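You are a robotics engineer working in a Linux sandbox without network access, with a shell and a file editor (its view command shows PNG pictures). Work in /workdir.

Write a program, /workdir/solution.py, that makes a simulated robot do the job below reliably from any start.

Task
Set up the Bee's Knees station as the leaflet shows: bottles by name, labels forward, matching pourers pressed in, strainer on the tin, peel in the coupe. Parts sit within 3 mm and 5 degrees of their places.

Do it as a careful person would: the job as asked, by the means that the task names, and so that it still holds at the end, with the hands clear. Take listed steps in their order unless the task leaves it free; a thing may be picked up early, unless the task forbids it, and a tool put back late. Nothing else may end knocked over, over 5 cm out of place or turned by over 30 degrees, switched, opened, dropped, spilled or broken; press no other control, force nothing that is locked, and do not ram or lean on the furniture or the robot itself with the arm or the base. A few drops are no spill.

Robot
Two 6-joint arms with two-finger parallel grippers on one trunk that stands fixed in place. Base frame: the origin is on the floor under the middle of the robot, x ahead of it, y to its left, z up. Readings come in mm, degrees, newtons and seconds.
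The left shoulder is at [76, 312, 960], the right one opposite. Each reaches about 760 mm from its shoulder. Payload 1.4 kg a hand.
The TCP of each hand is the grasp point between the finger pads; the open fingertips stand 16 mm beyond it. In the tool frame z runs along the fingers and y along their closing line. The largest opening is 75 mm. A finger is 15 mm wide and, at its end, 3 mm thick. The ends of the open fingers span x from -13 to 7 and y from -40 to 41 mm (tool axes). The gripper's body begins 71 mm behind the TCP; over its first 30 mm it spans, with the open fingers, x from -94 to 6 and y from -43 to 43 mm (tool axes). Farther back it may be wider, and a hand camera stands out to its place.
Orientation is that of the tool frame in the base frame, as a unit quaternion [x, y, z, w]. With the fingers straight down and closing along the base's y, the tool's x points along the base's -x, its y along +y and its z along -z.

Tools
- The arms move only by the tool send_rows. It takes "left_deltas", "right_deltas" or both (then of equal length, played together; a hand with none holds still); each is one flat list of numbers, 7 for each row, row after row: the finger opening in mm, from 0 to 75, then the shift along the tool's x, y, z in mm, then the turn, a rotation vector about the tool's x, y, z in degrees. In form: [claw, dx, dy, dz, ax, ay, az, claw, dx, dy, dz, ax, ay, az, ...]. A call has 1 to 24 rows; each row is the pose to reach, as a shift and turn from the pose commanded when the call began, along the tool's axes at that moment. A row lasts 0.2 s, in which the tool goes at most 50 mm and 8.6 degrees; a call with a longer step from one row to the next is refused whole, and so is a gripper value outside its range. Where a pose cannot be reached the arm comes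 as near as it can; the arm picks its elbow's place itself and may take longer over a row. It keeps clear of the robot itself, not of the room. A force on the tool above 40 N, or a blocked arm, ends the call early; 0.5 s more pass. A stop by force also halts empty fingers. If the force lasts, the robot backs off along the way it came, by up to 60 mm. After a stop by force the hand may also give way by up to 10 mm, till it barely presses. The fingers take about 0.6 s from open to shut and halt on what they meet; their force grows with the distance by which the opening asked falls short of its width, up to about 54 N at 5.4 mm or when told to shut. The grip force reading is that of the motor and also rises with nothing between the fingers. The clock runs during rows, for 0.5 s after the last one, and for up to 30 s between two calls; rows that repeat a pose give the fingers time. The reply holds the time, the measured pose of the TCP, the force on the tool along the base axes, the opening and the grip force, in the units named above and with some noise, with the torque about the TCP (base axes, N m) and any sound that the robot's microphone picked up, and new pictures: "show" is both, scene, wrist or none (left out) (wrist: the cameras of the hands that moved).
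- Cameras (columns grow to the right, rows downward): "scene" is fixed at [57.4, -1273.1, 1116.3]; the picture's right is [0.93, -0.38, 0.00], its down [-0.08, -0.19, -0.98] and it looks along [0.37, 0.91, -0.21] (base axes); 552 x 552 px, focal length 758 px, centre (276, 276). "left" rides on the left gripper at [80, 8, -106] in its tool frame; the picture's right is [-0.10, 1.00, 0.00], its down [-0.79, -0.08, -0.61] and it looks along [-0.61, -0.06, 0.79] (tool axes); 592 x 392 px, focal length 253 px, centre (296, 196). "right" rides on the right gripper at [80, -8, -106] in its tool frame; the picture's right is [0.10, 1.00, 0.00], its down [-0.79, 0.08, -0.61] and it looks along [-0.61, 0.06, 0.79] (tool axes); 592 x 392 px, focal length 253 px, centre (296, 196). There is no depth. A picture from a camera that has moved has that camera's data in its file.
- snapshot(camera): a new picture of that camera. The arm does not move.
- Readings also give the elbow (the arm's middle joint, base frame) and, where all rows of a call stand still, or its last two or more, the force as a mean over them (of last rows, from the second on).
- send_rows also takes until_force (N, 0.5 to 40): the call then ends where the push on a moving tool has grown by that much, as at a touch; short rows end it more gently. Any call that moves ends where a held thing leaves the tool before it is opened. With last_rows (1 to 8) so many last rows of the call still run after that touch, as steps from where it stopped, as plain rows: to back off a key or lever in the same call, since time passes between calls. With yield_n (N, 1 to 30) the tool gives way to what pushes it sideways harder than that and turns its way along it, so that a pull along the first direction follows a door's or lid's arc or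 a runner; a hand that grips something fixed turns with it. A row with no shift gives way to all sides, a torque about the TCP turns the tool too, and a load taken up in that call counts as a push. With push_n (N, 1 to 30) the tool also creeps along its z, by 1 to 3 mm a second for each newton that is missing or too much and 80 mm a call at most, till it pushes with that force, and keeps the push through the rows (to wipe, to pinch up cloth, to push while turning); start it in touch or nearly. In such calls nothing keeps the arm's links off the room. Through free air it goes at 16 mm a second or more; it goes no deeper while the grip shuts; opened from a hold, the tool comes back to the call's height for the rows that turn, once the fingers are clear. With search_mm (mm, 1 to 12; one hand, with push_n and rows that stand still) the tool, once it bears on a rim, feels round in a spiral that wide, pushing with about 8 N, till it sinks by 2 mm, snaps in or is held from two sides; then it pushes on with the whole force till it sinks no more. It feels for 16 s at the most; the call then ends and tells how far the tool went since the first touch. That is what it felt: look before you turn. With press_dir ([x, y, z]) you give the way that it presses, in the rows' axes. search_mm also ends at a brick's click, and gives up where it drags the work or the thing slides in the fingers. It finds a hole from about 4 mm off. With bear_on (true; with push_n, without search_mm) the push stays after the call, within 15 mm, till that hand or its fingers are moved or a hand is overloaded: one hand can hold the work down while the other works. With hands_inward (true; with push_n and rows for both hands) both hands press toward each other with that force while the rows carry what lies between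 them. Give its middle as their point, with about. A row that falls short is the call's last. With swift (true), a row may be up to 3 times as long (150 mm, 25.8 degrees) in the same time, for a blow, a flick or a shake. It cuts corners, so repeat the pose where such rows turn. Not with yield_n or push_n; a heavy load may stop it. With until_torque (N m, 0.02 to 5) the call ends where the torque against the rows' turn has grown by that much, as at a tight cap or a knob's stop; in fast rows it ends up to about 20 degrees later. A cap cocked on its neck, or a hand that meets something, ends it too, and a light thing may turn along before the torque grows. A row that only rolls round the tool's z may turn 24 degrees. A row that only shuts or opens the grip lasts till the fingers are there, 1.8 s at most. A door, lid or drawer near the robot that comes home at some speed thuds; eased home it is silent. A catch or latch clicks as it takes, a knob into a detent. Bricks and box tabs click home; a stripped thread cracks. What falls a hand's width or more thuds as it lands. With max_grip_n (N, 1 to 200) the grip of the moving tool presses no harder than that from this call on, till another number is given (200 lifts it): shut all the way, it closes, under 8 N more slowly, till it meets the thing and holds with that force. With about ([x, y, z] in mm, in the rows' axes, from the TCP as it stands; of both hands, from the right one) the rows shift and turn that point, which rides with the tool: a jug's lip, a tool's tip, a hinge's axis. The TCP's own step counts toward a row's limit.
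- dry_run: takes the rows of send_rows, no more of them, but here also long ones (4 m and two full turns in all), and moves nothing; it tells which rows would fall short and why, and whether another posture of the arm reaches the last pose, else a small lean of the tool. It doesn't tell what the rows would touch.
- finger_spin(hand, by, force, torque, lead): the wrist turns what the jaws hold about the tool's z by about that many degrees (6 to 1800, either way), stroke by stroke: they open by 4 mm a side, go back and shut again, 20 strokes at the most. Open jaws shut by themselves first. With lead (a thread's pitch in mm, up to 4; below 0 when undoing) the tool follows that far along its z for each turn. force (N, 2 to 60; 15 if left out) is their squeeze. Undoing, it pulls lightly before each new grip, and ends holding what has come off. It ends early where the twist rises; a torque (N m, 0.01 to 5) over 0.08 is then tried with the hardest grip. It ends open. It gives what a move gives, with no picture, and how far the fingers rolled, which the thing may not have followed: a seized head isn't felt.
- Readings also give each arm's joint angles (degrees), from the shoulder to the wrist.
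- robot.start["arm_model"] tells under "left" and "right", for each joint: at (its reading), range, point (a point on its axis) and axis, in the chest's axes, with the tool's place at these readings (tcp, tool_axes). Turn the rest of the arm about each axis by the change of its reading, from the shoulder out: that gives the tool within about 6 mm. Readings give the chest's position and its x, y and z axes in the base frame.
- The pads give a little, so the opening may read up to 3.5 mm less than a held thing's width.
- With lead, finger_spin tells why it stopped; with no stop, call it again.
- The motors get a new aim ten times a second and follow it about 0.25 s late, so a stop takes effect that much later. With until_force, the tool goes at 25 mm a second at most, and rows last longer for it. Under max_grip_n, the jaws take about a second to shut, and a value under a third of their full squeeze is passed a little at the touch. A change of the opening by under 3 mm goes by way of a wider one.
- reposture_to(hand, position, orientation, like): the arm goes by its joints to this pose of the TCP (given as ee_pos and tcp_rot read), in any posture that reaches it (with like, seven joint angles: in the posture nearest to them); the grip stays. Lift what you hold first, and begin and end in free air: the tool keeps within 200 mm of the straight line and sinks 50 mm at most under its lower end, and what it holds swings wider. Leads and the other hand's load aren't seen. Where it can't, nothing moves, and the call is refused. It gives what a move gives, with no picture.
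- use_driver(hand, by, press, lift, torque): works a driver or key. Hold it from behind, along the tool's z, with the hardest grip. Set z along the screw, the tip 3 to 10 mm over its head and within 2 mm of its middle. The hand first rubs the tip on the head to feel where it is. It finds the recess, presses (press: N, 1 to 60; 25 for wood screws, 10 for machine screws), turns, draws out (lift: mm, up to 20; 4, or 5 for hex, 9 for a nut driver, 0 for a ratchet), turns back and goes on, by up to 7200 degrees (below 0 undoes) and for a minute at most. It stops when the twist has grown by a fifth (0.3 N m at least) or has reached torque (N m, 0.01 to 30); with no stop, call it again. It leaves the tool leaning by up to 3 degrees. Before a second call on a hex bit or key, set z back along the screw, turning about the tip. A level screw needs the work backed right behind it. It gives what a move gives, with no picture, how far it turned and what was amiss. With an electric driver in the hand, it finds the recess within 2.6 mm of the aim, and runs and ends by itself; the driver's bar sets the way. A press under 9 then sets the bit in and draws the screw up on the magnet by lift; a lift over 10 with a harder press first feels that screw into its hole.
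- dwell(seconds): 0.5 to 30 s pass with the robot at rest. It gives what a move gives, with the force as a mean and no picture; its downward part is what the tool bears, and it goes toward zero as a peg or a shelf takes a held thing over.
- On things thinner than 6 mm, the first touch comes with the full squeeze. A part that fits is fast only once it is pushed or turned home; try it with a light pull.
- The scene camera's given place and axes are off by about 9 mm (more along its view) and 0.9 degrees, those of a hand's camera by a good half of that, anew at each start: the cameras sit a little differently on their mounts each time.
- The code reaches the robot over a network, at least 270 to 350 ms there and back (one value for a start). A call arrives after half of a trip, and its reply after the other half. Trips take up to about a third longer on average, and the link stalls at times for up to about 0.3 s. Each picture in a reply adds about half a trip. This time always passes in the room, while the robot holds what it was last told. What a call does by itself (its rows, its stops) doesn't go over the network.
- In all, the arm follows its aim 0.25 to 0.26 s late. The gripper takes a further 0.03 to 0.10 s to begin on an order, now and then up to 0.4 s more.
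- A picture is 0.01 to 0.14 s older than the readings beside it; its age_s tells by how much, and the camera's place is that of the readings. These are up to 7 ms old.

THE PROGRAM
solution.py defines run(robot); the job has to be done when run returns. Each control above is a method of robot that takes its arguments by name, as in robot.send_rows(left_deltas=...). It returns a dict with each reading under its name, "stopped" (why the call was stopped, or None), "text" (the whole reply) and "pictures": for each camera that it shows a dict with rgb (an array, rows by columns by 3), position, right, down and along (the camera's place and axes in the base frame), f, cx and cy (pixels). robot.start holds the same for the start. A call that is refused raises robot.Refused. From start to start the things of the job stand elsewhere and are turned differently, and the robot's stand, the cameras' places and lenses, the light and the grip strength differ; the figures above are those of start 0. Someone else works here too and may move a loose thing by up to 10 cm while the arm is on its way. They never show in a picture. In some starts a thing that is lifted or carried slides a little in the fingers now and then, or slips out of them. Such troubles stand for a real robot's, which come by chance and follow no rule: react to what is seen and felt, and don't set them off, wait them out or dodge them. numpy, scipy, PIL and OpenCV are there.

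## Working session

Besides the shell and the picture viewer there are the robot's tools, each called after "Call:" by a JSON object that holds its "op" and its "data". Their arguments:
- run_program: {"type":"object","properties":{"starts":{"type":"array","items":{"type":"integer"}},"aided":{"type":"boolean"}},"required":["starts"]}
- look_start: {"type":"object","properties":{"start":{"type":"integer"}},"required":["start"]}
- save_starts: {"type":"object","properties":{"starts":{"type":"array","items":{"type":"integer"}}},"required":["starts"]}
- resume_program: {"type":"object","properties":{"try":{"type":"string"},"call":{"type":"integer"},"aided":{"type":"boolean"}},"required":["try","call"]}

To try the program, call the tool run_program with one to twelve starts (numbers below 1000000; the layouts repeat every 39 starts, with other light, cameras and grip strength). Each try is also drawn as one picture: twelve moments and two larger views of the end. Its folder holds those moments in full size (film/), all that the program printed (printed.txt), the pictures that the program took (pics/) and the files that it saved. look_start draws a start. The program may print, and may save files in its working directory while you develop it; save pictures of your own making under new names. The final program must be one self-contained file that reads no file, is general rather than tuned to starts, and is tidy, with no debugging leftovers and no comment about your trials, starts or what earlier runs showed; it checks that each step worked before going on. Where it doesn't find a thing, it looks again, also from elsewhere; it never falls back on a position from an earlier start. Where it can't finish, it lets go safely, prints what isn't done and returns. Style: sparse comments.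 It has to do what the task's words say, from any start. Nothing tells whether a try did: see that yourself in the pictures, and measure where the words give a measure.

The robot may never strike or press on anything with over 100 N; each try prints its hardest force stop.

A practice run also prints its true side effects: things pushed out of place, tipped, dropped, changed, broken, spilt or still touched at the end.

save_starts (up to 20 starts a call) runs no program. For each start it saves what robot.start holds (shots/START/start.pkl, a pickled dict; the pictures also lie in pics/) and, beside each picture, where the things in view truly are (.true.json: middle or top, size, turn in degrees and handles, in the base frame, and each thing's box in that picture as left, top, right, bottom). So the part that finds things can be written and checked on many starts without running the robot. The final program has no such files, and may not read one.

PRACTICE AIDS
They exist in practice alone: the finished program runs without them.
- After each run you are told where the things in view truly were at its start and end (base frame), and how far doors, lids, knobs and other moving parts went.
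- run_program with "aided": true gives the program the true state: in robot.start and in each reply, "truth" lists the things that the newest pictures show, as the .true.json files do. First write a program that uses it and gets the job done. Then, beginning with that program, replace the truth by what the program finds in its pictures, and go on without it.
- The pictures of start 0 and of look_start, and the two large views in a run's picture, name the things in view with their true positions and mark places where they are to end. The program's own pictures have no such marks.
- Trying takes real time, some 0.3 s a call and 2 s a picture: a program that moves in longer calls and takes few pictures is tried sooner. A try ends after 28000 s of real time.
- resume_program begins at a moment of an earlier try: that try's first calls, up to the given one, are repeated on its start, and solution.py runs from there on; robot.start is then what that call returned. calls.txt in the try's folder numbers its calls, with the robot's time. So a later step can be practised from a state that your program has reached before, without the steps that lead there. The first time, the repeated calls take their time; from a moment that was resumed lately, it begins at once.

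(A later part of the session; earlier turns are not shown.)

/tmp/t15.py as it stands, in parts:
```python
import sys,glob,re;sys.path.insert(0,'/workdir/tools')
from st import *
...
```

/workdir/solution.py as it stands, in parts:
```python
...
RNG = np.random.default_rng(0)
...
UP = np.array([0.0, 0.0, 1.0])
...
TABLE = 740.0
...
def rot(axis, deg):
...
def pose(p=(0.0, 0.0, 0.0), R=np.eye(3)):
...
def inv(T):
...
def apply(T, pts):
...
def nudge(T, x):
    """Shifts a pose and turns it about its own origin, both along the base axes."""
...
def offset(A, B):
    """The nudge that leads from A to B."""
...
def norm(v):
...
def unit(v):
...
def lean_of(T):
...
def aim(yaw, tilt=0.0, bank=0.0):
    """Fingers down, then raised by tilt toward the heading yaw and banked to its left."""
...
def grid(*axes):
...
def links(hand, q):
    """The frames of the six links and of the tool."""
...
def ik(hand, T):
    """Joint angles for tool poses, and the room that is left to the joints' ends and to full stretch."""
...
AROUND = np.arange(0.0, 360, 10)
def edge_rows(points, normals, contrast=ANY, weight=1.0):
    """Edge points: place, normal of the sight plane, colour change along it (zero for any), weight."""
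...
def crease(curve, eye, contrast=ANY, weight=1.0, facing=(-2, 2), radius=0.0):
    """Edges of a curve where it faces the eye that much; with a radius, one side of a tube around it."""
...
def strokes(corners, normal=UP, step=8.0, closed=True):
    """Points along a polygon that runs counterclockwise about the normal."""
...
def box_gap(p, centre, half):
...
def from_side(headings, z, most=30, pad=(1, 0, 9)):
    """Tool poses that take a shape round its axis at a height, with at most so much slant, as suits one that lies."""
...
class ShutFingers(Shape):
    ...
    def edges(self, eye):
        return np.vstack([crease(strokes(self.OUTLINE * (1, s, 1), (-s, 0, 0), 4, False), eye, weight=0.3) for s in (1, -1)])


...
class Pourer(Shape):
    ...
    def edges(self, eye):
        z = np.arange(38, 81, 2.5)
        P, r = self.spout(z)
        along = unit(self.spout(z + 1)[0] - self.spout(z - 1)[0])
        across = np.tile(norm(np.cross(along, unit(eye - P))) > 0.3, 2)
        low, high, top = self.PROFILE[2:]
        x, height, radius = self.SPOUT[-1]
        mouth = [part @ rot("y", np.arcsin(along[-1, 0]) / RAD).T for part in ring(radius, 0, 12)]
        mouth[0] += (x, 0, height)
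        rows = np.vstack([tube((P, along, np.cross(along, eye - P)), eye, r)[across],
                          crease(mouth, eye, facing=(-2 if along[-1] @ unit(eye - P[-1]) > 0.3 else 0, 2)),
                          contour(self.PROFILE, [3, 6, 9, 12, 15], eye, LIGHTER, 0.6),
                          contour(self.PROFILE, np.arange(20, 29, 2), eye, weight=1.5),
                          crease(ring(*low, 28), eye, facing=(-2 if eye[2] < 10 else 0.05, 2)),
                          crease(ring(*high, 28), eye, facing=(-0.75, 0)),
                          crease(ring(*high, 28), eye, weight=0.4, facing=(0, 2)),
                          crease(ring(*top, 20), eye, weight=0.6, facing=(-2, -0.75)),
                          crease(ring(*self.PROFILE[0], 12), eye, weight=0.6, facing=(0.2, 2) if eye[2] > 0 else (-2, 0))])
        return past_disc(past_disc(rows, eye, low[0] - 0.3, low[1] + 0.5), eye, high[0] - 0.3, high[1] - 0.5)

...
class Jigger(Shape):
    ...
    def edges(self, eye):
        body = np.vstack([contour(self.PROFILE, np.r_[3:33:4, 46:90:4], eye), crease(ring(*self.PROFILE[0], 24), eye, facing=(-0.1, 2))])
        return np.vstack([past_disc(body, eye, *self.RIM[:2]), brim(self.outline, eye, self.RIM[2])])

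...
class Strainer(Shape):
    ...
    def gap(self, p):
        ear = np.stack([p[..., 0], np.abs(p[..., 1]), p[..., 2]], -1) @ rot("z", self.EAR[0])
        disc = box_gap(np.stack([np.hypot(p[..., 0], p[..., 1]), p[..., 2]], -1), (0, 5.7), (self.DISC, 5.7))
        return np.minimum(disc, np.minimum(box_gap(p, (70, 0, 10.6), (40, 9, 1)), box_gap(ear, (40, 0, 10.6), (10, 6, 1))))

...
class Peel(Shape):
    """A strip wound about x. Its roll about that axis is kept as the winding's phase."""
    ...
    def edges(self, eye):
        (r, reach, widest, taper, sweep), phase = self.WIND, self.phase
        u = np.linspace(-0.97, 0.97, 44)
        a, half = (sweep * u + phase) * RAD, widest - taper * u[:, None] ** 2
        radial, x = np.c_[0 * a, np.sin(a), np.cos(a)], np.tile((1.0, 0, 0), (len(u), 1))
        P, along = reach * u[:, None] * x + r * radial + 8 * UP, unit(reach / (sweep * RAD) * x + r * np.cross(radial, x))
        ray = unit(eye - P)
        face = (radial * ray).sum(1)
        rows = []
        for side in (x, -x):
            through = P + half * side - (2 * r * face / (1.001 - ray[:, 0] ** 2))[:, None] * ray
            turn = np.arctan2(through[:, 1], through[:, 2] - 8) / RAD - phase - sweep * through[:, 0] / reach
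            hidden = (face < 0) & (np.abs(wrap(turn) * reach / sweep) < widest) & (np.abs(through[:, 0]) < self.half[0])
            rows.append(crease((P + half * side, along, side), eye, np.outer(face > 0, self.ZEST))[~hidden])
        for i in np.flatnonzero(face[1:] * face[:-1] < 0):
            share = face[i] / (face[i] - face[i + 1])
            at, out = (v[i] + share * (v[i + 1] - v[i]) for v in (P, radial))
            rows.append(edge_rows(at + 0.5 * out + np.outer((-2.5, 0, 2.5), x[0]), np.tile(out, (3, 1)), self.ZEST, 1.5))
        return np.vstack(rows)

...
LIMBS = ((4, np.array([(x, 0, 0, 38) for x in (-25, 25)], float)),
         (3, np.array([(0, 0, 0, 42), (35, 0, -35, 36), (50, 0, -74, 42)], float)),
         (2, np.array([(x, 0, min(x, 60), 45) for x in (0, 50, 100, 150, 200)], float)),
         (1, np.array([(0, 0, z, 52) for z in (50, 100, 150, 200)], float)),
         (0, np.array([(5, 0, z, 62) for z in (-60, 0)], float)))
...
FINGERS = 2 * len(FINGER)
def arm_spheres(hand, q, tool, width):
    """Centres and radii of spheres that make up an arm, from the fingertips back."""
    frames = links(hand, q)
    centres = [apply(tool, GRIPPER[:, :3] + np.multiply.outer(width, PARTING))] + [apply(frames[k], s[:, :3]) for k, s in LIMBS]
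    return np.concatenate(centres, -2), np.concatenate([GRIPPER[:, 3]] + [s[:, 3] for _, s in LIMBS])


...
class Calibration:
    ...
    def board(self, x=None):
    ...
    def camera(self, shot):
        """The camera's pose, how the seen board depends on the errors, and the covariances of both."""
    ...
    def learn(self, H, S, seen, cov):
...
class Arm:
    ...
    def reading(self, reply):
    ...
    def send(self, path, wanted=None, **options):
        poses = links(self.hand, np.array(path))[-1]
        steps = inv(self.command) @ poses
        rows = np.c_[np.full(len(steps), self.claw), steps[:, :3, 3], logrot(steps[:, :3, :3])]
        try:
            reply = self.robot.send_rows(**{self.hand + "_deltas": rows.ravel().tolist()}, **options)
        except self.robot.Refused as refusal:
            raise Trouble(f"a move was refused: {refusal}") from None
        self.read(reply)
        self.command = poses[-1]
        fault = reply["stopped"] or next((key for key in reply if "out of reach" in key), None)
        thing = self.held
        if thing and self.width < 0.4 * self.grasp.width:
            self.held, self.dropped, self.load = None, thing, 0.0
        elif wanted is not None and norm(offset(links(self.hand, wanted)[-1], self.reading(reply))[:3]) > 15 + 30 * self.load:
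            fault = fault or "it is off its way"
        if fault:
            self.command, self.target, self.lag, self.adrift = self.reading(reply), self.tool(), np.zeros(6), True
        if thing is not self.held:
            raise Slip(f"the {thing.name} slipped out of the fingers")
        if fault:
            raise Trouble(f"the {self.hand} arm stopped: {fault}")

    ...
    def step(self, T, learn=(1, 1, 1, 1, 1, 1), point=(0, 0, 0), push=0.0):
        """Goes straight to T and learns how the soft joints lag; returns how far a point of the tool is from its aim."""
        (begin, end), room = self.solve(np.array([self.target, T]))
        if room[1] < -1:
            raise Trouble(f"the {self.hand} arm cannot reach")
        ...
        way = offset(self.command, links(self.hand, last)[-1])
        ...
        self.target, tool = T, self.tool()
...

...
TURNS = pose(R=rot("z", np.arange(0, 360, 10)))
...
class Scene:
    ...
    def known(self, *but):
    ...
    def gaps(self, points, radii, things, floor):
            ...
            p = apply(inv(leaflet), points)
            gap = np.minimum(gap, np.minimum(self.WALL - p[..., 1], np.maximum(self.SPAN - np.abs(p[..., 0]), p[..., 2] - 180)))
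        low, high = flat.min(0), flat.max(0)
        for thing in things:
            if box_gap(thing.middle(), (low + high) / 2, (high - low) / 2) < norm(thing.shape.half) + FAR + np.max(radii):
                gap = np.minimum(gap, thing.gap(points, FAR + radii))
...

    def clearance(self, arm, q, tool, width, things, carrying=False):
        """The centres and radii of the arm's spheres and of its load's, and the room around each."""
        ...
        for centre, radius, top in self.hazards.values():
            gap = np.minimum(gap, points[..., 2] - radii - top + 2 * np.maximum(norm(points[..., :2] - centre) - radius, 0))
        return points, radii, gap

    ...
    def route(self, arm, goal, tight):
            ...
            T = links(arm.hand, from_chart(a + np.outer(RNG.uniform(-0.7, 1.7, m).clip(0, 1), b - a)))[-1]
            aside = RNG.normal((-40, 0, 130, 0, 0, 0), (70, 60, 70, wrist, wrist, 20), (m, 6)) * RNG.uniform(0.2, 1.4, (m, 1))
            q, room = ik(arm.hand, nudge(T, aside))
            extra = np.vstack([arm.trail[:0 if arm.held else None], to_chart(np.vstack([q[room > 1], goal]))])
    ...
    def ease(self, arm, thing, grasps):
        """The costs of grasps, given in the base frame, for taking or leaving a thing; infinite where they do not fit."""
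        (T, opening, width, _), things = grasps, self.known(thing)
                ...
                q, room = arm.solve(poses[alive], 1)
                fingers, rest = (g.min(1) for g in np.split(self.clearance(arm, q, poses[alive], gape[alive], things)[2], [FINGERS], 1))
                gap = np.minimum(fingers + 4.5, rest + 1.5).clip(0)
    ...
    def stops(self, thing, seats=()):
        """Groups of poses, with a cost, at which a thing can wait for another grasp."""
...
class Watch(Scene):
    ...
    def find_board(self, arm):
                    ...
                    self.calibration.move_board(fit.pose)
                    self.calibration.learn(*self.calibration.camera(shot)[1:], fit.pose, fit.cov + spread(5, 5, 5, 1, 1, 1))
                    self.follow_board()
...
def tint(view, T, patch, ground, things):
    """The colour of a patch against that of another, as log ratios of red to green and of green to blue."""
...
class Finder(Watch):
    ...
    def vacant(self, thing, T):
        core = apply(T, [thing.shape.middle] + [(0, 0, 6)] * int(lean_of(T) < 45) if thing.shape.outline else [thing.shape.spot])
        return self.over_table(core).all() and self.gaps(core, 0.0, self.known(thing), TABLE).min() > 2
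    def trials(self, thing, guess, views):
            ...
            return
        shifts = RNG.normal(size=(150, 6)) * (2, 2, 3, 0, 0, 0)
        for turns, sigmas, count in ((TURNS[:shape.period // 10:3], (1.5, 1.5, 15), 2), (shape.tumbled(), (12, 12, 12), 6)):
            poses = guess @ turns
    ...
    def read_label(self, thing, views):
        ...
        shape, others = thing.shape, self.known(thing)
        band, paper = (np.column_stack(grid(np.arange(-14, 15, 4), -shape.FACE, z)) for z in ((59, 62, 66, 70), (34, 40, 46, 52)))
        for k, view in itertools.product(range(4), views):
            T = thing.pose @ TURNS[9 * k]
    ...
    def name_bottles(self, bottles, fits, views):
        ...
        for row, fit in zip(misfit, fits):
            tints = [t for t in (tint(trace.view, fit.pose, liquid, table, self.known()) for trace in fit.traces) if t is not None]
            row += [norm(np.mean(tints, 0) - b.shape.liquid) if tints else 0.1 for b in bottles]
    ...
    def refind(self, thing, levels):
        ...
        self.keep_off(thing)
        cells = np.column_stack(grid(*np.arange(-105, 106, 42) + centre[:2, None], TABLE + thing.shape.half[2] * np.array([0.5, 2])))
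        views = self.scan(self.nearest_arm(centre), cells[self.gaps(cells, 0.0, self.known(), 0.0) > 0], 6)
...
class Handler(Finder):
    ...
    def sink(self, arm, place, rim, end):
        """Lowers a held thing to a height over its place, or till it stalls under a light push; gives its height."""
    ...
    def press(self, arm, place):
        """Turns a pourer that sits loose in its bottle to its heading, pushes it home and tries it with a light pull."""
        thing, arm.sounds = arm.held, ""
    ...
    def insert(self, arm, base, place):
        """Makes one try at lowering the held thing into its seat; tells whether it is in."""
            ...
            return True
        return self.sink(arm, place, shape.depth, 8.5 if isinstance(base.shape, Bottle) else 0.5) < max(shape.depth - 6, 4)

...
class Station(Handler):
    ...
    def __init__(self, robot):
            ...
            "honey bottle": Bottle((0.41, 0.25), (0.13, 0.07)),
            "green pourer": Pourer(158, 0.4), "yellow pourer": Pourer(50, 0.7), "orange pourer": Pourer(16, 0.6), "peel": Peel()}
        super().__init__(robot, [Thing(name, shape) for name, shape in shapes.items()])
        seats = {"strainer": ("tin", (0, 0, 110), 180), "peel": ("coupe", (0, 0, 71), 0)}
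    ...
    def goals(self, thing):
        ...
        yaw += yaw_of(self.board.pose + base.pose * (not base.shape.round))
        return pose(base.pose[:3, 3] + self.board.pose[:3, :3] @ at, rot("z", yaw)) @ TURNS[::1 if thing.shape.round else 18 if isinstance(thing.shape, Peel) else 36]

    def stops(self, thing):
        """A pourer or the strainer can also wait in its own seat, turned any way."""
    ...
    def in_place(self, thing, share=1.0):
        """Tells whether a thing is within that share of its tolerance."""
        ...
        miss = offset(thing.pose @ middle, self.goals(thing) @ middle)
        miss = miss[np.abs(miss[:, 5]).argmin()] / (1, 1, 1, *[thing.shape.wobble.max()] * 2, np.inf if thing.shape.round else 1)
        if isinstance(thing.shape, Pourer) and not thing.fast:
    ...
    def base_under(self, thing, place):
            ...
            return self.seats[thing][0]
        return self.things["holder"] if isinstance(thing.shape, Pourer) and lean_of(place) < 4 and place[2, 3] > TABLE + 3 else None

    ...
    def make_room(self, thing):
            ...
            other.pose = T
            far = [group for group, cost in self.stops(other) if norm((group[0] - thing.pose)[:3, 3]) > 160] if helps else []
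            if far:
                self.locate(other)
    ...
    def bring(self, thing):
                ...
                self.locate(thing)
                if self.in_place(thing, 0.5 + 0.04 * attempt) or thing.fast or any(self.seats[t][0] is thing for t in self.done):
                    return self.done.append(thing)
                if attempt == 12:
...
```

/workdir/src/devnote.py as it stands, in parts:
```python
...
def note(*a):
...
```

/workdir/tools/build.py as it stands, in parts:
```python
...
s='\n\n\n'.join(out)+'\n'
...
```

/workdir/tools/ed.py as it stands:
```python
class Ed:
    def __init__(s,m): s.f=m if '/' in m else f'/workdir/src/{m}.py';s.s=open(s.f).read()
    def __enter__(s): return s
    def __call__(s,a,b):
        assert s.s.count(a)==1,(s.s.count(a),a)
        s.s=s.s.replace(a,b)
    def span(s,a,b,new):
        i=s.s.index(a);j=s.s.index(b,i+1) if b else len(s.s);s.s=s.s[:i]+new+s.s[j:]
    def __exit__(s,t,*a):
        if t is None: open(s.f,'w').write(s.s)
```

```bash
cd /workdir; cat > /tmp/e1.py <<'E'
import sys;sys.path.insert(0,'/workdir/tools')
from ed import Ed
with Ed('shapes') as e:
    e("        return np.vstack([crease(strokes(self.OUTLINE * (1, s, 1), (-s, 0, 0), 4, False), eye, weight=0.3) for s in (1, -1)])",
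      "        sides = [strokes(self.OUTLINE * (1, s, 1), (-s, 0, 0), 4, False) for s in (1, -1)]\n        return np.vstack([crease(side, eye, weight=0.3) for side in sides])")
    e("np.r_[3:33:4, 46:90:4], eye), crease(","np.r_[3:33:4, 46:90:4], eye),\n                          crease(")
    e("weight=0.6, facing=(0.2, 2) if eye[2] > 0 else (-2, 0))])","ANY, 0.6, (0.2, 2) if eye[2] > 0 else (-2, 0))])")
    e("        return np.minimum(disc, np.minimum(box_gap(p, (70, 0, 10.6), (40, 9, 1)), box_gap(ear, (40, 0, 10.6), (10, 6, 1))))",
      "        return np.min([disc, box_gap(p, (70, 0, 10.6), (40, 9, 1)), box_gap(ear, (40, 0, 10.6), (10, 6, 1))], 0)")
    e("        P, along = reach * u[:, None] * x + r * radial + 8 * UP, unit(","        P = reach * u[:, None] * x + r * radial + 8 * UP\n        along = unit(")
    e("            rows.append(edge_rows(at + 0.5 * out + np.outer((-2.5, 0, 2.5), x[0]), np.tile(out, (3, 1)), self.ZEST, 1.5))",
      "            across = at + 0.5 * out + np.outer((-2.5, 0, 2.5), x[0])\n            rows.append(edge_rows(across, np.tile(out, (3, 1)), self.ZEST, 1.5))")
with Ed('body') as e:
    e("PARTING))] + [apply(frames[k], s[:, :3]) for k, s in LIMBS]","PARTING))]\n    centres += [apply(frames[k], s[:, :3]) for k, s in LIMBS]")
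with Ed('arm') as e:
    e('''        thing = self.held
        if thing and self.width''','''        astray = 0.0 if wanted is None else norm((links(self.hand, wanted)[-1] - self.reading(reply))[:3, 3])
        thing = self.held
        if thing and self.width''')
    e("elif wanted is not None and norm(offset(links(self.hand, wanted)[-1], self.reading(reply))[:3]) > 15","elif astray > 15")
    e("Goes straight to T and learns how the soft joints lag; returns how far a point of the tool is from its aim.","Goes straight to T and learns how the soft joints lag; gives how far a point of the tool is off.")
with Ed('scene') as e:
    e("            gap = np.minimum(gap, np.minimum(self.WALL - p[..., 1], np.maximum(self.SPAN - np.abs(p[..., 0]), p[..., 2] - 180)))",
      "            gap = np.min([gap, self.WALL - p[..., 1], np.maximum(self.SPAN - np.abs(p[..., 0]), p[..., 2] - 180)], 0)")
    e("        low, high = flat.min(0), flat.max(0)\n","        centre, half = (flat.min(0) + flat.max(0)) / 2, np.ptp(flat, 0) / 2\n")
    e("(low + high) / 2, (high - low) / 2) < norm","centre, half) < norm")
    e("            gap = np.minimum(gap, points[..., 2] - radii - top + 2 * np.maximum(norm(points[..., :2] - centre) - radius, 0))",
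      "            beyond = np.maximum(norm(points[..., :2] - centre) - radius, 0)\n            gap = np.minimum(gap, points[..., 2] - radii - top + 2 * beyond)")
    e(''' * RNG.uniform(0.2, 1.4, (m, 1))
            q, room = ik(arm.hand, nudge(T, aside))''','''
            q, room = ik(arm.hand, nudge(T, aside * RNG.uniform(0.2, 1.4, (m, 1))))''')
    e("The costs of grasps, given in the base frame, for taking or leaving a thing; infinite where they do not fit.","The costs of grasps in the base frame for taking or leaving a thing; infinite where they do not fit.")
    e("                fingers, rest = (g.min(1) for g in np.split(self.clearance(arm, q, poses[alive], gape[alive], things)[2], [FINGERS], 1))",
      "                gaps = self.clearance(arm, q, poses[alive], gape[alive], things)[2]\n                fingers, rest = gaps[:, :FINGERS].min(1), gaps[:, FINGERS:].min(1)")
with Ed('watch') as e:
    e("                    self.calibration.learn(*self.calibration.camera(shot)[1:], fit.pose,","                    _, H, S = self.calibration.camera(shot)\n                    self.calibration.learn(H, S, fit.pose,")
with Ed('find') as e:
    e("        core = apply(T, [thing.shape.middle] + [(0, 0, 6)] * int(lean_of(T) < 45) if thing.shape.outline else [thing.shape.spot])",
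      "        foot = [(0, 0, 6)] if lean_of(T) < 45 else []\n        core = apply(T, [thing.shape.middle, *foot] if thing.shape.outline else [thing.shape.spot])")
    e('''        shifts = RNG.normal(size=(150, 6)) * (2, 2, 3, 0, 0, 0)
        for turns, sigmas, count in ((TURNS[:shape.period // 10:3], (1.5''','''        shifts, upright = RNG.normal(size=(150, 6)) * (2, 2, 3, 0, 0, 0), TURNS[:shape.period // 10:3]
        for turns, sigmas, count in ((upright, (1.5''')
    e("-shape.FACE, z)) for z in ((59,","-shape.FACE, z))\n                       for z in ((59,")
    e("            tints = [t for t in (tint(trace.view, fit.pose, liquid, table, self.known()) for trace in fit.traces) if t is not None]",
      "            tints = [tint(trace.view, fit.pose, liquid, table, self.known()) for trace in fit.traces]\n            tints = [t for t in tints if t is not None]")
    e("        cells = np.column_stack(grid(*np.arange(-105, 106, 42) + centre[:2, None], TABLE + thing.shape.half[2] * np.array([0.5, 2])))",
      "        heights = TABLE + thing.shape.half[2] * np.array([0.5, 2])\n        cells = np.column_stack(grid(*np.arange(-105, 106, 42) + centre[:2, None], heights))")
with Ed('handle') as e:
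    e("Turns a pourer that sits loose in its bottle to its heading, pushes it home and tries it with a light pull.","Turns a pourer that sits loose in its bottle to its heading, pushes it home and tries it with a pull.")
    e("        return self.sink(arm, place, shape.depth, 8.5 if isinstance(base.shape, Bottle) else 0.5) < max(shape.depth - 6, 4)",
      "        end = 8.5 if isinstance(base.shape, Bottle) else 0.5\n        return self.sink(arm, place, shape.depth, end) < max(shape.depth - 6, 4)")
with Ed('station') as e:
    e('''Pourer(16, 0.6), "peel": Peel()}''','''Pourer(16, 0.6),
            "peel": Peel()}''')
    e('''        return pose(base.pose[:3, 3] + self.board.pose[:3, :3] @ at, rot("z", yaw)) @ TURNS[::1 if thing.shape.round else 18 if isinstance(thing.shape, Peel) else 36]''',
      '''        turns = TURNS if thing.shape.round else TURNS[::18] if isinstance(thing.shape, Peel) else TURNS[:1]
        return pose(base.pose[:3, 3] + self.board.pose[:3, :3] @ at, rot("z", yaw)) @ turns''')
    e("        miss = miss[np.abs(miss[:, 5]).argmin()] / (1, 1, 1, *[thing.shape.wobble.max()] * 2, np.inf if thing.shape.round else 1)",
      "        lean, turn = thing.shape.wobble.max(), np.inf if thing.shape.round else 1\n        miss = miss[np.abs(miss[:, 5]).argmin()] / (1, 1, 1, lean, lean, turn)")
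    e('''        return self.things["holder"] if isinstance(thing.shape, Pourer) and lean_of(place) < 4 and place[2, 3] > TABLE + 3 else None''',
      '''        if isinstance(thing.shape, Pourer) and lean_of(place) < 4 and place[2, 3] > TABLE + 3:
            return self.things["holder"]
        return None''')
    e('''            far = [group for group, cost in self.stops(other) if norm((group[0] - thing.pose)[:3, 3]) > 160] if helps else []
            if far:''','''            far = [group for group, _ in self.stops(other) if norm((group[0] - thing.pose)[:3, 3]) > 160]
            if helps and far:''')
    e('''                if self.in_place(thing, 0.5 + 0.04 * attempt) or thing.fast or any(self.seats[t][0] is thing for t in self.done):
''','''                laden = any(self.seats[other][0] is thing for other in self.done)
                if self.in_place(thing, 0.5 + 0.04 * attempt) or thing.fast or laden:
''')
E
python /tmp/e1.py; python tools/build.py final; awk 'length>120{print FNR": "$0}' solution.py; python /tmp/t15.py | grep plan; grep -c "note(\|FORCE\|truth\|open(" solution.py; cp solution.py /tmp/final1.py; rm -rf /tmp/src_bak9; cp -r src /tmp/src_bak9
```

```text
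2257 lines
 plan tin cost 15.02 5.47 9.55
 plan tin cost 32.85 15.5 17.35
 plan jigger cost inf inf 0.54
 plan jigger cost inf inf 0.93
0
```

```bash
cd /workdir; cat > /tmp/e1.py <<'E'
import sys;sys.path.insert(0,'/workdir/tools')
from ed import Ed
with Ed('shapes') as e:
    e.span('def from_side','def grasp_table','''def from_side(headings, z, tilts=np.r_[-110:-69:10, 60:111:10], pad=(1, 0, 9)):
    """Tool poses that take a shape round its axis at a height, as suits one that lies."""
    return pose(z * UP, aim(*grid(headings, tilts))) @ inv(pose(pad))


''')
    e("(from_side(AROUND, 40, 10, (-1, 0, 11.5)), 50, 21, 4)","(from_side(AROUND, 40, np.r_[-110:-69:10, 70:111:10], (-1, 0, 12)), 50, 23.5, 4)")
    e("from_side(AROUND, 36, 0)","from_side(AROUND, 36, (-80, -70, 90, 100, 110))")
E
python /tmp/e1.py; python tools/build.py final; awk 'length>120{print FNR": "$0}' solution.py; python /tmp/t15.py | grep plan; grep -h "gripped.* 21.0" runs/0[34]*/notes.txt | awk '{printf "%s ",$2}'; cp solution.py /tmp/final1.py; rm -rf /tmp/src_bak9; cp -r src /tmp/src_bak9
```

```text
2257 lines
 plan tin cost 15.02 5.47 9.55
 plan tin cost 32.85 15.5 17.35
 plan jigger cost inf inf 0.54
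 plan jigger cost 22.93 14.55 8.37
23.3 21.7 27.1 33.0 28.2 32.6 28.4 32.3 34.8 32.6 34.3 34.1 21.3 21.0 27.1 29.7 31.2 26.4 20.9 
```

```bash
cd /workdir; sed -i 's/50, 23.5, 4)/50, 23, 4)/' src/shapes.py; python tools/build.py final; cp solution.py /tmp/final1.py; cp src/shapes.py /tmp/src_bak9/; md5sum solution.py
```

```text
2257 lines
ea30b46624d9cdb87d1747d59c1dde3d  solution.py
```

Call:
{"op": "run_program", "data": {"starts": [1014,1015,1017,1019,1021,1022,1024,1025,1027,1028], "aided": false}}

```text
start 1014: the program ran to its end; ended at 3313 s after 1726 calls; force stops 0; side effects: none; picture: runs/046_start1014/film.png
truly, at the start (base frame, mm): station board middle [480.0, -45.0, 752.0], turned -90.0 degrees; gin service bottle middle [663.0, 230.0, 825.0], turned -99.0 degrees; lemon service bottle middle [571.0, 263.0, 825.0], turned 102.0 degrees; honey service bottle middle [546.0, 166.0, 825.0], turned 88.0 degrees; gold shaking tin middle [691.0, -406.0, 800.0], turned -167.0 degrees; gold strainer middle [477.0, -365.0, 746.0], turned -180.0 degrees; gold jigger middle [565.0, 383.0, 786.0], turned 145.0 degrees; service coupe middle [449.0, 294.0, 799.0], turned 175.0 degrees; lemon peel curl middle [420.0, -489.0, 752.0], turned -67.0 degrees; green pourer middle [502.0, -263.0, 788.0], turned -85.0 degrees; yellow pourer middle [432.0, -269.0, 788.0], turned -85.0 degrees; orange pourer middle [572.0, -257.0, 788.0], turned -85.0 degrees; sugar lump middle [430.0, 593.0, 752.0], turned -75.0 degrees; sugar lump middle [430.0, 627.0, 752.0], turned -105.0 degrees; sugar dish middle [430.0, 610.0, 744.0], turned -90.0 degrees; peel dish middle [421.0, -488.0, 744.0], turned -87.0 degrees
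truly, at the end (base frame, mm): station board middle [480.0, -45.0, 752.0], turned -90.0 degrees; gin service bottle middle [536.0, 51.0, 834.0], turned -89.0 degrees; lemon service bottle middle [537.0, -46.0, 834.0], turned -90.0 degrees; honey service bottle middle [538.0, -139.0, 834.0], turned -90.0 degrees; gold shaking tin middle [430.0, 50.0, 809.0], turned -115.0 degrees; gold strainer middle [430.0, 88.0, 865.0], turned 90.0 degrees; gold jigger middle [431.0, -46.0, 795.0], turned 75.0 degrees; service coupe middle [421.0, -145.0, 814.0], turned 73.0 degrees; lemon peel curl middle [420.0, -489.0, 752.0], turned -67.0 degrees; green pourer middle [536.0, 52.0, 943.0], turned -90.0 degrees; yellow pourer middle [537.0, -45.0, 943.0], turned -89.0 degrees; orange pourer middle [538.0, -138.0, 943.0], turned -88.0 degrees; peel dish middle [421.0, -488.0, 744.0], turned -87.0 degrees
Stopped: the coupe is not to be found.
Not in place: coupe, peel.

start 1015: the program ran to its end; ended at 2587 s after 1365 calls; force stops 0; side effects: none; picture: runs/046_start1015/film.png
truly, at the start (base frame, mm): station board middle [478.0, -113.0, 752.0], turned -89.0 degrees; gin service bottle middle [694.0, 190.0, 825.0], turned -139.0 degrees; lemon service bottle middle [554.0, 326.0, 825.0], turned -109.0 degrees; honey service bottle middle [435.0, 147.0, 825.0], turned -89.0 degrees; gold shaking tin middle [642.0, -465.0, 800.0], turned -66.0 degrees; gold strainer middle [475.0, -403.0, 746.0], turned -178.0 degrees; gold jigger middle [554.0, 90.0, 786.0], turned -82.0 degrees; service coupe middle [422.0, 330.0, 799.0], turned 89.0 degrees; lemon peel curl middle [535.0, -548.0, 752.0], turned -84.0 degrees; green pourer middle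 [500.0, -309.0, 788.0], turned -90.0 degrees; yellow pourer middle [383.0, -305.0, 782.0], turned 92.0 degrees; orange pourer middle [570.0, -309.0, 788.0], turned -90.0 degrees; sugar lump middle [430.0, 543.0, 752.0], turned -75.0 degrees; sugar lump middle [430.0, 577.0, 752.0], turned -105.0 degrees; sugar dish middle [430.0, 560.0, 744.0], turned -90.0 degrees; peel dish middle [537.0, -548.0, 744.0], turned -104.0 degrees
truly, at the end (base frame, mm): station board middle [478.0, -113.0, 752.0], turned -89.0 degrees; gin service bottle middle [533.0, -18.0, 834.0], turned -88.0 degrees; lemon service bottle middle [534.0, -113.0, 834.0], turned -89.0 degrees; honey service bottle middle [536.0, -207.0, 834.0], turned -88.0 degrees; gold shaking tin middle [428.0, -19.0, 809.0], turned -6.0 degrees; gold strainer middle [428.0, 20.0, 865.0], turned 91.0 degrees; gold jigger middle [429.0, -114.0, 795.0], turned -2.0 degrees; service coupe middle [431.0, -210.0, 808.0], turned -12.0 degrees; lemon peel curl middle [431.0, -209.0, 829.0], turned 91.0 degrees; green pourer middle [533.0, -17.0, 943.0], turned -87.0 degrees; yellow pourer middle [534.0, -112.0, 943.0], turned -88.0 degrees; orange pourer middle [536.0, -206.0, 943.0], turned -89.0 degrees; sugar lump middle [430.0, 543.0, 752.0], turned -75.0 degrees; sugar lump middle [430.0, 577.0, 752.0], turned -105.0 degrees; sugar dish middle [430.0, 560.0, 744.0], turned -90.0 degrees
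The station is set up.

start 1017: the program ran to its end; ended at 2586 s after 1372 calls; force stops 0; side effects: none; picture: runs/046_start1017/film.png
truly, at the start (base frame, mm): station board middle [327.0, 2.0, 752.0], turned -89.0 degrees; gin service bottle middle [403.0, 311.0, 825.0], turned -59.0 degrees; lemon service bottle middle [432.0, 454.0, 825.0], turned -62.0 degrees; honey service bottle middle [399.0, 209.0, 825.0], turned 131.0 degrees; gold shaking tin middle [486.0, -386.0, 800.0], turned 167.0 degrees; gold strainer middle [302.0, -307.0, 746.0], turned 178.0 degrees; gold jigger middle [254.0, 237.0, 786.0], turned -77.0 degrees; service coupe middle [277.0, 357.0, 799.0], turned 32.0 degrees; lemon peel curl middle [325.0, -447.0, 752.0], turned -63.0 degrees; green pourer middle [350.0, -209.0, 788.0], turned -90.0 degrees; orange pourer middle [420.0, -209.0, 788.0], turned -90.0 degrees; pourer holder middle [350.0, -210.0, 752.0], turned -90.0 degrees; peel dish middle [327.0, -446.0, 744.0], turned -83.0 degrees; station leaflet middle [558.0, 11.0, 873.0], turned -90.0 degrees
truly, at the end (base frame, mm): station board middle [327.0, 2.0, 752.0], turned -89.0 degrees; gin service bottle middle [381.0, 98.0, 834.0], turned -88.0 degrees; lemon service bottle middle [384.0, 2.0, 834.0], turned -89.0 degrees; honey service bottle middle [387.0, -93.0, 834.0], turned -88.0 degrees; gold shaking tin middle [274.0, 95.0, 809.0], turned -127.0 degrees; gold strainer middle [274.0, 133.0, 865.0], turned 91.0 degrees; gold jigger middle [277.0, 1.0, 795.0], turned -96.0 degrees; service coupe middle [280.0, -94.0, 808.0], turned -162.0 degrees; lemon peel curl middle [281.0, -94.0, 829.0], turned 93.0 degrees; green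 pourer middle [381.0, 99.0, 943.0], turned -89.0 degrees; yellow pourer middle [384.0, 3.0, 943.0], turned -88.0 degrees; orange pourer middle [387.0, -92.0, 943.0], turned -86.0 degrees; peel dish middle [327.0, -446.0, 744.0], turned -83.0 degrees; cobbler cap middle [280.0, -730.0, 752.0], turned -90.0 degrees; cobbler tin middle [370.0, -780.0, 795.0], turned -90.0 degrees
The station is set up.

start 1019: the program ran to its end; ended at 2785 s after 1576 calls; force stops 0; side effects: none; picture: runs/046_start1019/film.png
truly, at the start (base frame, mm): station board middle [497.0, -100.0, 752.0], turned -95.0 degrees; gin service bottle middle [678.0, 170.0, 825.0], turned -97.0 degrees; lemon service bottle middle [654.0, 285.0, 825.0], turned 99.0 degrees; honey service bottle middle [530.0, 129.0, 825.0], turned 78.0 degrees; gold shaking tin middle [674.0, -475.0, 800.0], turned -54.0 degrees; gold strainer middle [459.0, -409.0, 746.0], turned 180.0 degrees; gold jigger middle [419.0, 188.0, 786.0], turned 102.0 degrees; service coupe middle [468.0, 311.0, 799.0], turned 49.0 degrees; lemon peel curl middle [403.0, -511.0, 752.0], turned -71.0 degrees; green pourer middle [500.0, -309.0, 788.0], turned -90.0 degrees; yellow pourer middle [387.0, -292.0, 782.0], turned -180.0 degrees; orange pourer middle [706.0, -363.0, 782.0], turned 70.0 degrees; sugar lump middle [430.0, 543.0, 752.0], turned -75.0 degrees; sugar dish middle [430.0, 560.0, 744.0], turned -90.0 degrees; sugar lump middle [430.0, 577.0, 752.0], turned -105.0 degrees; pourer holder middle [500.0, -310.0, 752.0], turned -90.0 degrees
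truly, at the end (base frame, mm): station board middle [497.0, -100.0, 752.0], turned -95.0 degrees; gin service bottle middle [561.0, -10.0, 834.0], turned -95.0 degrees; lemon service bottle middle [552.0, -106.0, 834.0], turned -96.0 degrees; honey service bottle middle [545.0, -201.0, 834.0], turned -95.0 degrees; gold shaking tin middle [456.0, -2.0, 809.0], turned -10.0 degrees; gold strainer middle [460.0, 35.0, 865.0], turned 85.0 degrees; gold jigger middle [447.0, -97.0, 795.0], turned 127.0 degrees; service coupe middle [439.0, -191.0, 808.0], turned -57.0 degrees; lemon peel curl middle [439.0, -191.0, 829.0], turned 84.0 degrees; green pourer middle [561.0, -10.0, 943.0], turned -93.0 degrees; yellow pourer middle [552.0, -105.0, 943.0], turned -96.0 degrees; orange pourer middle [545.0, -200.0, 943.0], turned -94.0 degrees; peel dish middle [405.0, -510.0, 744.0], turned -91.0 degrees; sugar lump middle [430.0, 543.0, 752.0], turned -75.0 degrees; sugar lump middle [430.0, 577.0, 752.0], turned -105.0 degrees; sugar dish middle [430.0, 560.0, 744.0], turned -90.0 degrees
The station is set up.

start 1021: the program ran to its end; ended at 2277 s after 1237 calls; force stops 0; side effects: none; picture: runs/046_start1021/film.png
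truly, at the start (base frame, mm): station board middle [501.0, 7.0, 752.0], turned -84.0 degrees; gin service bottle middle [620.0, 259.0, 825.0], turned -94.0 degrees; lemon service bottle middle [587.0, 426.0, 825.0], turned 52.0 degrees; honey service bottle middle [547.0, 253.0, 825.0], turned 3.0 degrees; gold shaking tin middle [717.0, -357.0, 800.0], turned 95.0 degrees; gold strainer middle [474.0, -308.0, 746.0], turned 177.0 degrees; gold jigger middle [423.0, 230.0, 786.0], turned -14.0 degrees; service coupe middle [437.0, 341.0, 799.0], turned -36.0 degrees; lemon peel curl middle [447.0, -446.0, 752.0], turned -73.0 degrees; green pourer middle [469.0, -211.0, 788.0], turned -88.0 degrees; yellow pourer middle [399.0, -213.0, 788.0], turned -88.0 degrees; orange pourer middle [539.0, -208.0, 788.0], turned -88.0 degrees; sugar dish middle [430.0, 660.0, 744.0], turned -90.0 degrees; sugar lump middle [430.0, 677.0, 752.0], turned -105.0 degrees; pourer holder middle [469.0, -211.0, 752.0], turned -88.0 degrees
truly, at the end (base frame, mm): station board middle [501.0, 7.0, 752.0], turned -84.0 degrees; gin service bottle middle [548.0, 108.0, 834.0], turned -84.0 degrees; lemon service bottle middle [558.0, 12.0, 834.0], turned -84.0 degrees; honey service bottle middle [568.0, -82.0, 834.0], turned -84.0 degrees; gold shaking tin middle [442.0, 96.0, 809.0], turned 140.0 degrees; gold strainer middle [439.0, 133.0, 865.0], turned 96.0 degrees; gold jigger middle [451.0, 1.0, 795.0], turned -15.0 degrees; service coupe middle [462.0, -92.0, 808.0], turned -140.0 degrees; lemon peel curl middle [462.0, -90.0, 829.0], turned 97.0 degrees; green pourer middle [548.0, 109.0, 943.0], turned -84.0 degrees; yellow pourer middle [558.0, 13.0, 943.0], turned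 -83.0 degrees; orange pourer middle [568.0, -81.0, 943.0], turned -82.0 degrees; peel dish middle [449.0, -445.0, 744.0], turned -93.0 degrees
The station is set up.

start 1022: the program ran to its end; ended at 2624 s after 1396 calls; force stops 0; side effects: none; picture: runs/046_start1022/film.png
truly, at the start (base frame, mm): station board middle [364.0, -14.0, 752.0], turned -91.0 degrees; gin service bottle middle [483.0, 209.0, 825.0], turned -89.0 degrees; lemon service bottle middle [461.0, 312.0, 825.0], turned 121.0 degrees; honey service bottle middle [309.0, 236.0, 825.0], turned -6.0 degrees; gold shaking tin middle [439.0, -429.0, 800.0], turned 54.0 degrees; gold strainer middle [297.0, -352.0, 746.0], turned -179.0 degrees; gold jigger middle [560.0, 222.0, 786.0], turned 137.0 degrees; service coupe middle [308.0, 377.0, 799.0], turned 28.0 degrees; lemon peel curl middle [304.0, -481.0, 752.0], turned -75.0 degrees; green pourer middle [353.0, -240.0, 788.0], turned -97.0 degrees; yellow pourer middle [238.0, -256.0, 782.0], turned 43.0 degrees; orange pourer middle [423.0, -249.0, 788.0], turned -97.0 degrees; sugar lump middle [280.0, 593.0, 752.0], turned -75.0 degrees; sugar lump middle [280.0, 627.0, 752.0], turned -105.0 degrees; sugar dish middle [280.0, 610.0, 744.0], turned -90.0 degrees; fountain finial middle [360.0, 690.0, 756.0], turned -90.0 degrees
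truly, at the end (base frame, mm): station board middle [364.0, -14.0, 752.0], turned -91.0 degrees; gin service bottle middle [421.0, 80.0, 834.0], turned -91.0 degrees; lemon service bottle middle [419.0, -14.0, 834.0], turned -91.0 degrees; honey service bottle middle [417.0, -111.0, 834.0], turned -91.0 degrees; gold shaking tin middle [315.0, 80.0, 809.0], turned -158.0 degrees; gold strainer middle [316.0, 118.0, 865.0], turned 90.0 degrees; gold jigger middle [315.0, -14.0, 795.0], turned 106.0 degrees; service coupe middle [312.0, -108.0, 808.0], turned -139.0 degrees; green pourer middle [421.0, 80.0, 943.0], turned -90.0 degrees; yellow pourer middle [419.0, -13.0, 943.0], turned -92.0 degrees; orange pourer middle [417.0, -110.0, 943.0], turned -90.0 degrees; peel dish middle [305.0, -480.0, 744.0], turned -95.0 degrees; fountain finial middle [360.0, 690.0, 756.0], turned -90.0 degrees; ice guard middle [470.0, 660.0, 796.0], turned -90.0 degrees; pourer holder middle [353.0, -241.0, 752.0], turned -97.0 degrees; cobbler cap middle [280.0, -780.0, 752.0], turned -90.0 degrees
The station is set up.

start 1024: the program ran to its end; ended at 2429 s after 1292 calls; force stops 0; side effects: none; picture: runs/046_start1024/film.png
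truly, at the start (base frame, mm): station board middle [385.0, -43.0, 752.0], turned -92.0 degrees; gin service bottle middle [519.0, 215.0, 825.0], turned -83.0 degrees; lemon service bottle middle [500.0, 383.0, 825.0], turned 98.0 degrees; honey service bottle middle [431.0, 195.0, 825.0], turned -67.0 degrees; gold shaking tin middle [514.0, -346.0, 800.0], turned 11.0 degrees; gold strainer middle [362.0, -361.0, 746.0], turned -177.0 degrees; gold jigger middle [469.0, 304.0, 786.0], turned 167.0 degrees; service coupe middle [334.0, 338.0, 799.0], turned -106.0 degrees; lemon peel curl middle [323.0, -465.0, 752.0], turned -54.0 degrees; green pourer middle [400.0, -259.0, 788.0], turned -90.0 degrees; yellow pourer middle [288.0, -250.0, 782.0], turned 153.0 degrees; orange pourer middle [539.0, -246.0, 770.0], turned -49.0 degrees; pourer holder middle [400.0, -260.0, 752.0], turned -90.0 degrees; sugar lump middle [330.0, 593.0, 752.0], turned -75.0 degrees; sugar lump middle [330.0, 627.0, 752.0], turned -105.0 degrees; sugar dish middle [330.0, 610.0, 744.0], turned -90.0 degrees
truly, at the end (base frame, mm): station board middle [385.0, -43.0, 752.0], turned -92.0 degrees; gin service bottle middle [445.0, 48.0, 834.0], turned -92.0 degrees; lemon service bottle middle [441.0, -46.0, 834.0], turned -93.0 degrees; honey service bottle middle [436.0, -140.0, 834.0], turned -93.0 degrees; gold shaking tin middle [340.0, 53.0, 809.0], turned 77.0 degrees; gold strainer middle [342.0, 91.0, 865.0], turned 87.0 degrees; gold jigger middle [335.0, -41.0, 795.0], turned 142.0 degrees; service coupe middle [330.0, -137.0, 808.0], turned 118.0 degrees; lemon peel curl middle [330.0, -136.0, 829.0], turned 88.0 degrees; green pourer middle [445.0, 49.0, 943.0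], turned -93.0 degrees; yellow pourer middle [441.0, -45.0, 943.0], turned -92.0 degrees; orange pourer middle [436.0, -139.0, 943.0], turned -91.0 degrees; sugar lump middle [330.0, 593.0, 752.0], turned -75.0 degrees; peel dish middle [324.0, -464.0, 744.0], turned -74.0 degrees; sugar lump middle [330.0, 627.0, 752.0], turned -105.0 degrees; sugar dish middle [330.0, 610.0, 744.0], turned -90.0 degrees
The station is set up.

start 1025: the program ran to its end; ended at 2614 s after 1435 calls; force stops 0; side effects: none; picture: runs/046_start1025/film.png
truly, at the start (base frame, mm): station board middle [484.0, -48.0, 752.0], turned -90.0 degrees; gin service bottle middle [718.0, 232.0, 825.0], turned -33.0 degrees; lemon service bottle middle [549.0, 345.0, 825.0], turned 88.0 degrees; honey service bottle middle [493.0, 206.0, 825.0], turned 52.0 degrees; gold shaking tin middle [634.0, -399.0, 800.0], turned -59.0 degrees; gold strainer middle [491.0, -358.0, 746.0], turned -178.0 degrees; gold jigger middle [635.0, 299.0, 786.0], turned 107.0 degrees; service coupe middle [437.0, 325.0, 799.0], turned 42.0 degrees; lemon peel curl middle [429.0, -484.0, 752.0], turned -93.0 degrees; green pourer middle [500.0, -259.0, 788.0], turned -90.0 degrees; yellow pourer middle [356.0, -301.0, 782.0], turned -39.0 degrees; orange pourer middle [570.0, -259.0, 788.0], turned -90.0 degrees; pourer holder middle [500.0, -260.0, 752.0], turned -90.0 degrees; sugar dish middle [430.0, 610.0, 744.0], turned -90.0 degrees; sugar lump middle [430.0, 627.0, 752.0], turned -105.0 degrees; fountain finial middle [510.0, 690.0, 756.0], turned -90.0 degrees
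truly, at the end (base frame, mm): station board middle [484.0, -48.0, 752.0], turned -90.0 degrees; gin service bottle middle [539.0, 48.0, 834.0], turned -91.0 degrees; lemon service bottle middle [538.0, -48.0, 834.0], turned -90.0 degrees; honey service bottle middle [541.0, -141.0, 834.0], turned -89.0 degrees; gold shaking tin middle [433.0, 46.0, 809.0], turned -4.0 degrees; gold strainer middle [434.0, 84.0, 865.0], turned 90.0 degrees; gold jigger middle [434.0, -48.0, 795.0], turned 88.0 degrees; service coupe middle [435.0, -143.0, 808.0], turned 33.0 degrees; lemon peel curl middle [437.0, -143.0, 829.0], turned 91.0 degrees; green pourer middle [539.0, 49.0, 943.0], turned -91.0 degrees; yellow pourer middle [538.0, -47.0, 943.0], turned -89.0 degrees; orange pourer middle [541.0, -140.0, 943.0], turned -89.0 degrees; peel dish middle [431.0, -484.0, 744.0], turned -113.0 degrees; sugar dish middle [430.0, 610.0, 744.0], turned -90.0 degrees
The station is set up.

start 1027: the program ran to its end; ended at 3202 s after 1706 calls; force stops 0; side effects: bk coupe broken; picture: runs/046_start1027/film.png
truly, at the start (base frame, mm): station board middle [443.0, -111.0, 752.0], turned -88.0 degrees; gin service bottle middle [640.0, 173.0, 825.0], turned -9.0 degrees; lemon service bottle middle [521.0, 284.0, 825.0], turned -97.0 degrees; honey service bottle middle [467.0, 182.0, 825.0], turned 59.0 degrees; gold shaking tin middle [557.0, -461.0, 800.0], turned 179.0 degrees; gold strainer middle [417.0, -408.0, 746.0], turned -178.0 degrees; gold jigger middle [583.0, 362.0, 786.0], turned -21.0 degrees; service coupe middle [399.0, 318.0, 799.0], turned -29.0 degrees; lemon peel curl middle [458.0, -518.0, 752.0], turned -69.0 degrees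; green pourer middle [450.0, -309.0, 788.0], turned -90.0 degrees; yellow pourer middle [336.0, -317.0, 782.0], turned -141.0 degrees; orange pourer middle [520.0, -309.0, 788.0], turned -90.0 degrees; sugar lump middle [380.0, 543.0, 752.0], turned -75.0 degrees; peel dish middle [459.0, -517.0, 744.0], turned -89.0 degrees; sugar lump middle [380.0, 577.0, 752.0], turned -105.0 degrees; sugar dish middle [380.0, 560.0, 744.0], turned -90.0 degrees
truly, at the end (base frame, mm): station board middle [443.0, -111.0, 752.0], turned -88.0 degrees; gin service bottle middle [496.0, -14.0, 834.0], turned -87.0 degrees; lemon service bottle middle [501.0, -110.0, 834.0], turned -88.0 degrees; honey service bottle middle [503.0, -205.0, 834.0], turned -88.0 degrees; gold shaking tin middle [390.0, -18.0, 809.0], turned -123.0 degrees; gold strainer middle [390.0, 19.0, 865.0], turned 91.0 degrees; gold jigger middle [394.0, -113.0, 795.0], turned -81.0 degrees; service coupe middle [2299.0, 7079.0, -59995.0], turned -103.0 degrees; lemon peel curl middle [458.0, -518.0, 752.0], turned -69.0 degrees; green pourer middle [496.0, -13.0, 943.0], turned -87.0 degrees; yellow pourer middle [500.0, -109.0, 943.0], turned -87.0 degrees; orange pourer middle [503.0, -204.0, 943.0], turned -88.0 degrees; sugar dish middle [380.0, 560.0, 744.0], turned -90.0 degrees; peel dish middle [459.0, -517.0, 744.0], turned -89.0 degrees; fountain finial middle [460.0, 640.0, 756.0], turned -90.0 degrees; key holder middle [370.0, 740.0, 749.0], turned -90.0 degrees
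Stopped: the coupe is not to be found.
Not in place: coupe, peel.

start 1028: the program ran to its end; ended at 3052 s after 1688 calls; force stops 0; side effects: none; picture: runs/046_start1028/film.png
truly, at the start (base frame, mm): station board middle [384.0, -70.0, 752.0], turned -90.0 degrees; gin service bottle middle [516.0, 215.0, 825.0], turned 81.0 degrees; lemon service bottle middle [661.0, 268.0, 825.0], turned 56.0 degrees; honey service bottle middle [429.0, 203.0, 825.0], turned -61.0 degrees; gold shaking tin middle [634.0, -379.0, 800.0], turned -75.0 degrees; gold strainer middle [382.0, -354.0, 746.0], turned 177.0 degrees; gold jigger middle [331.0, 150.0, 786.0], turned 162.0 degrees; service coupe middle [373.0, 341.0, 799.0], turned 173.0 degrees; lemon peel curl middle [391.0, -509.0, 752.0], turned -81.0 degrees; green pourer middle [400.0, -259.0, 788.0], turned -90.0 degrees; yellow pourer middle [283.0, -272.0, 782.0], turned -178.0 degrees; orange pourer middle [543.0, -297.0, 782.0], turned 36.0 degrees; peel dish middle [392.0, -508.0, 744.0], turned -101.0 degrees; pourer holder middle [400.0, -260.0, 752.0], turned -90.0 degrees; station leaflet middle [617.0, -49.0, 873.0], turned -91.0 degrees; cobbler cap middle [330.0, -780.0, 752.0], turned -90.0 degrees
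truly, at the end (base frame, mm): station board middle [384.0, -70.0, 752.0], turned -90.0 degrees; gin service bottle middle [441.0, 25.0, 834.0], turned -90.0 degrees; lemon service bottle middle [440.0, -71.0, 834.0], turned -90.0 degrees; honey service bottle middle [441.0, -166.0, 834.0], turned -90.0 degrees; gold shaking tin middle [334.0, 25.0, 809.0], turned -26.0 degrees; gold strainer middle [336.0, 63.0, 865.0], turned 90.0 degrees; gold jigger middle [334.0, -69.0, 795.0], turned 162.0 degrees; service coupe middle [334.0, -165.0, 808.0], turned 73.0 degrees; lemon peel curl middle [335.0, -165.0, 829.0], turned 89.0 degrees; green pourer middle [441.0, 26.0, 943.0], turned -91.0 degrees; yellow pourer middle [440.0, -70.0, 943.0], turned -90.0 degrees; orange pourer middle [441.0, -165.0, 943.0], turned -89.0 degrees; peel dish middle [392.0, -508.0, 744.0], turned -101.0 degrees
The station is set up.
```

```bash
cd /workdir; ls runs/046_start1014 runs/046_start1014/film; ls runs/046_start1014/pics | sed -n 300,306p; sed -n 1100,1104p runs/046_start1014/calls.txt | cut -c1-400; for r in 1014 1027; do echo $r; grep -n -i "stop\|thud\|crash\|left the\|max_grip" runs/046_start$r/calls.txt | cut -c1-200 | tail -8; done
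```

```text
runs/046_start1014:
calls.txt
film
film.png
pics
printed.txt
solution.py

runs/046_start1014/film:
00_0s.png
01_82s.png
02_142s.png
03_294s.png
04_566s.png
05_867s.png
06_1072s.png
07_1464s.png
08_1999s.png
09_2592s.png
10_2878s.png
11_3313s.png
1591_right.png
1596_right.json
1596_right.png
1600_left.json
1600_left.png
1606_left.json
1606_left.png
1100 1989.5 s send_rows
1101 1993.3 s send_rows
1102 1996.9 s send_rows
1103 1999.0 s send_rows
1104 2002.2 s send_rows
1014
1027
```

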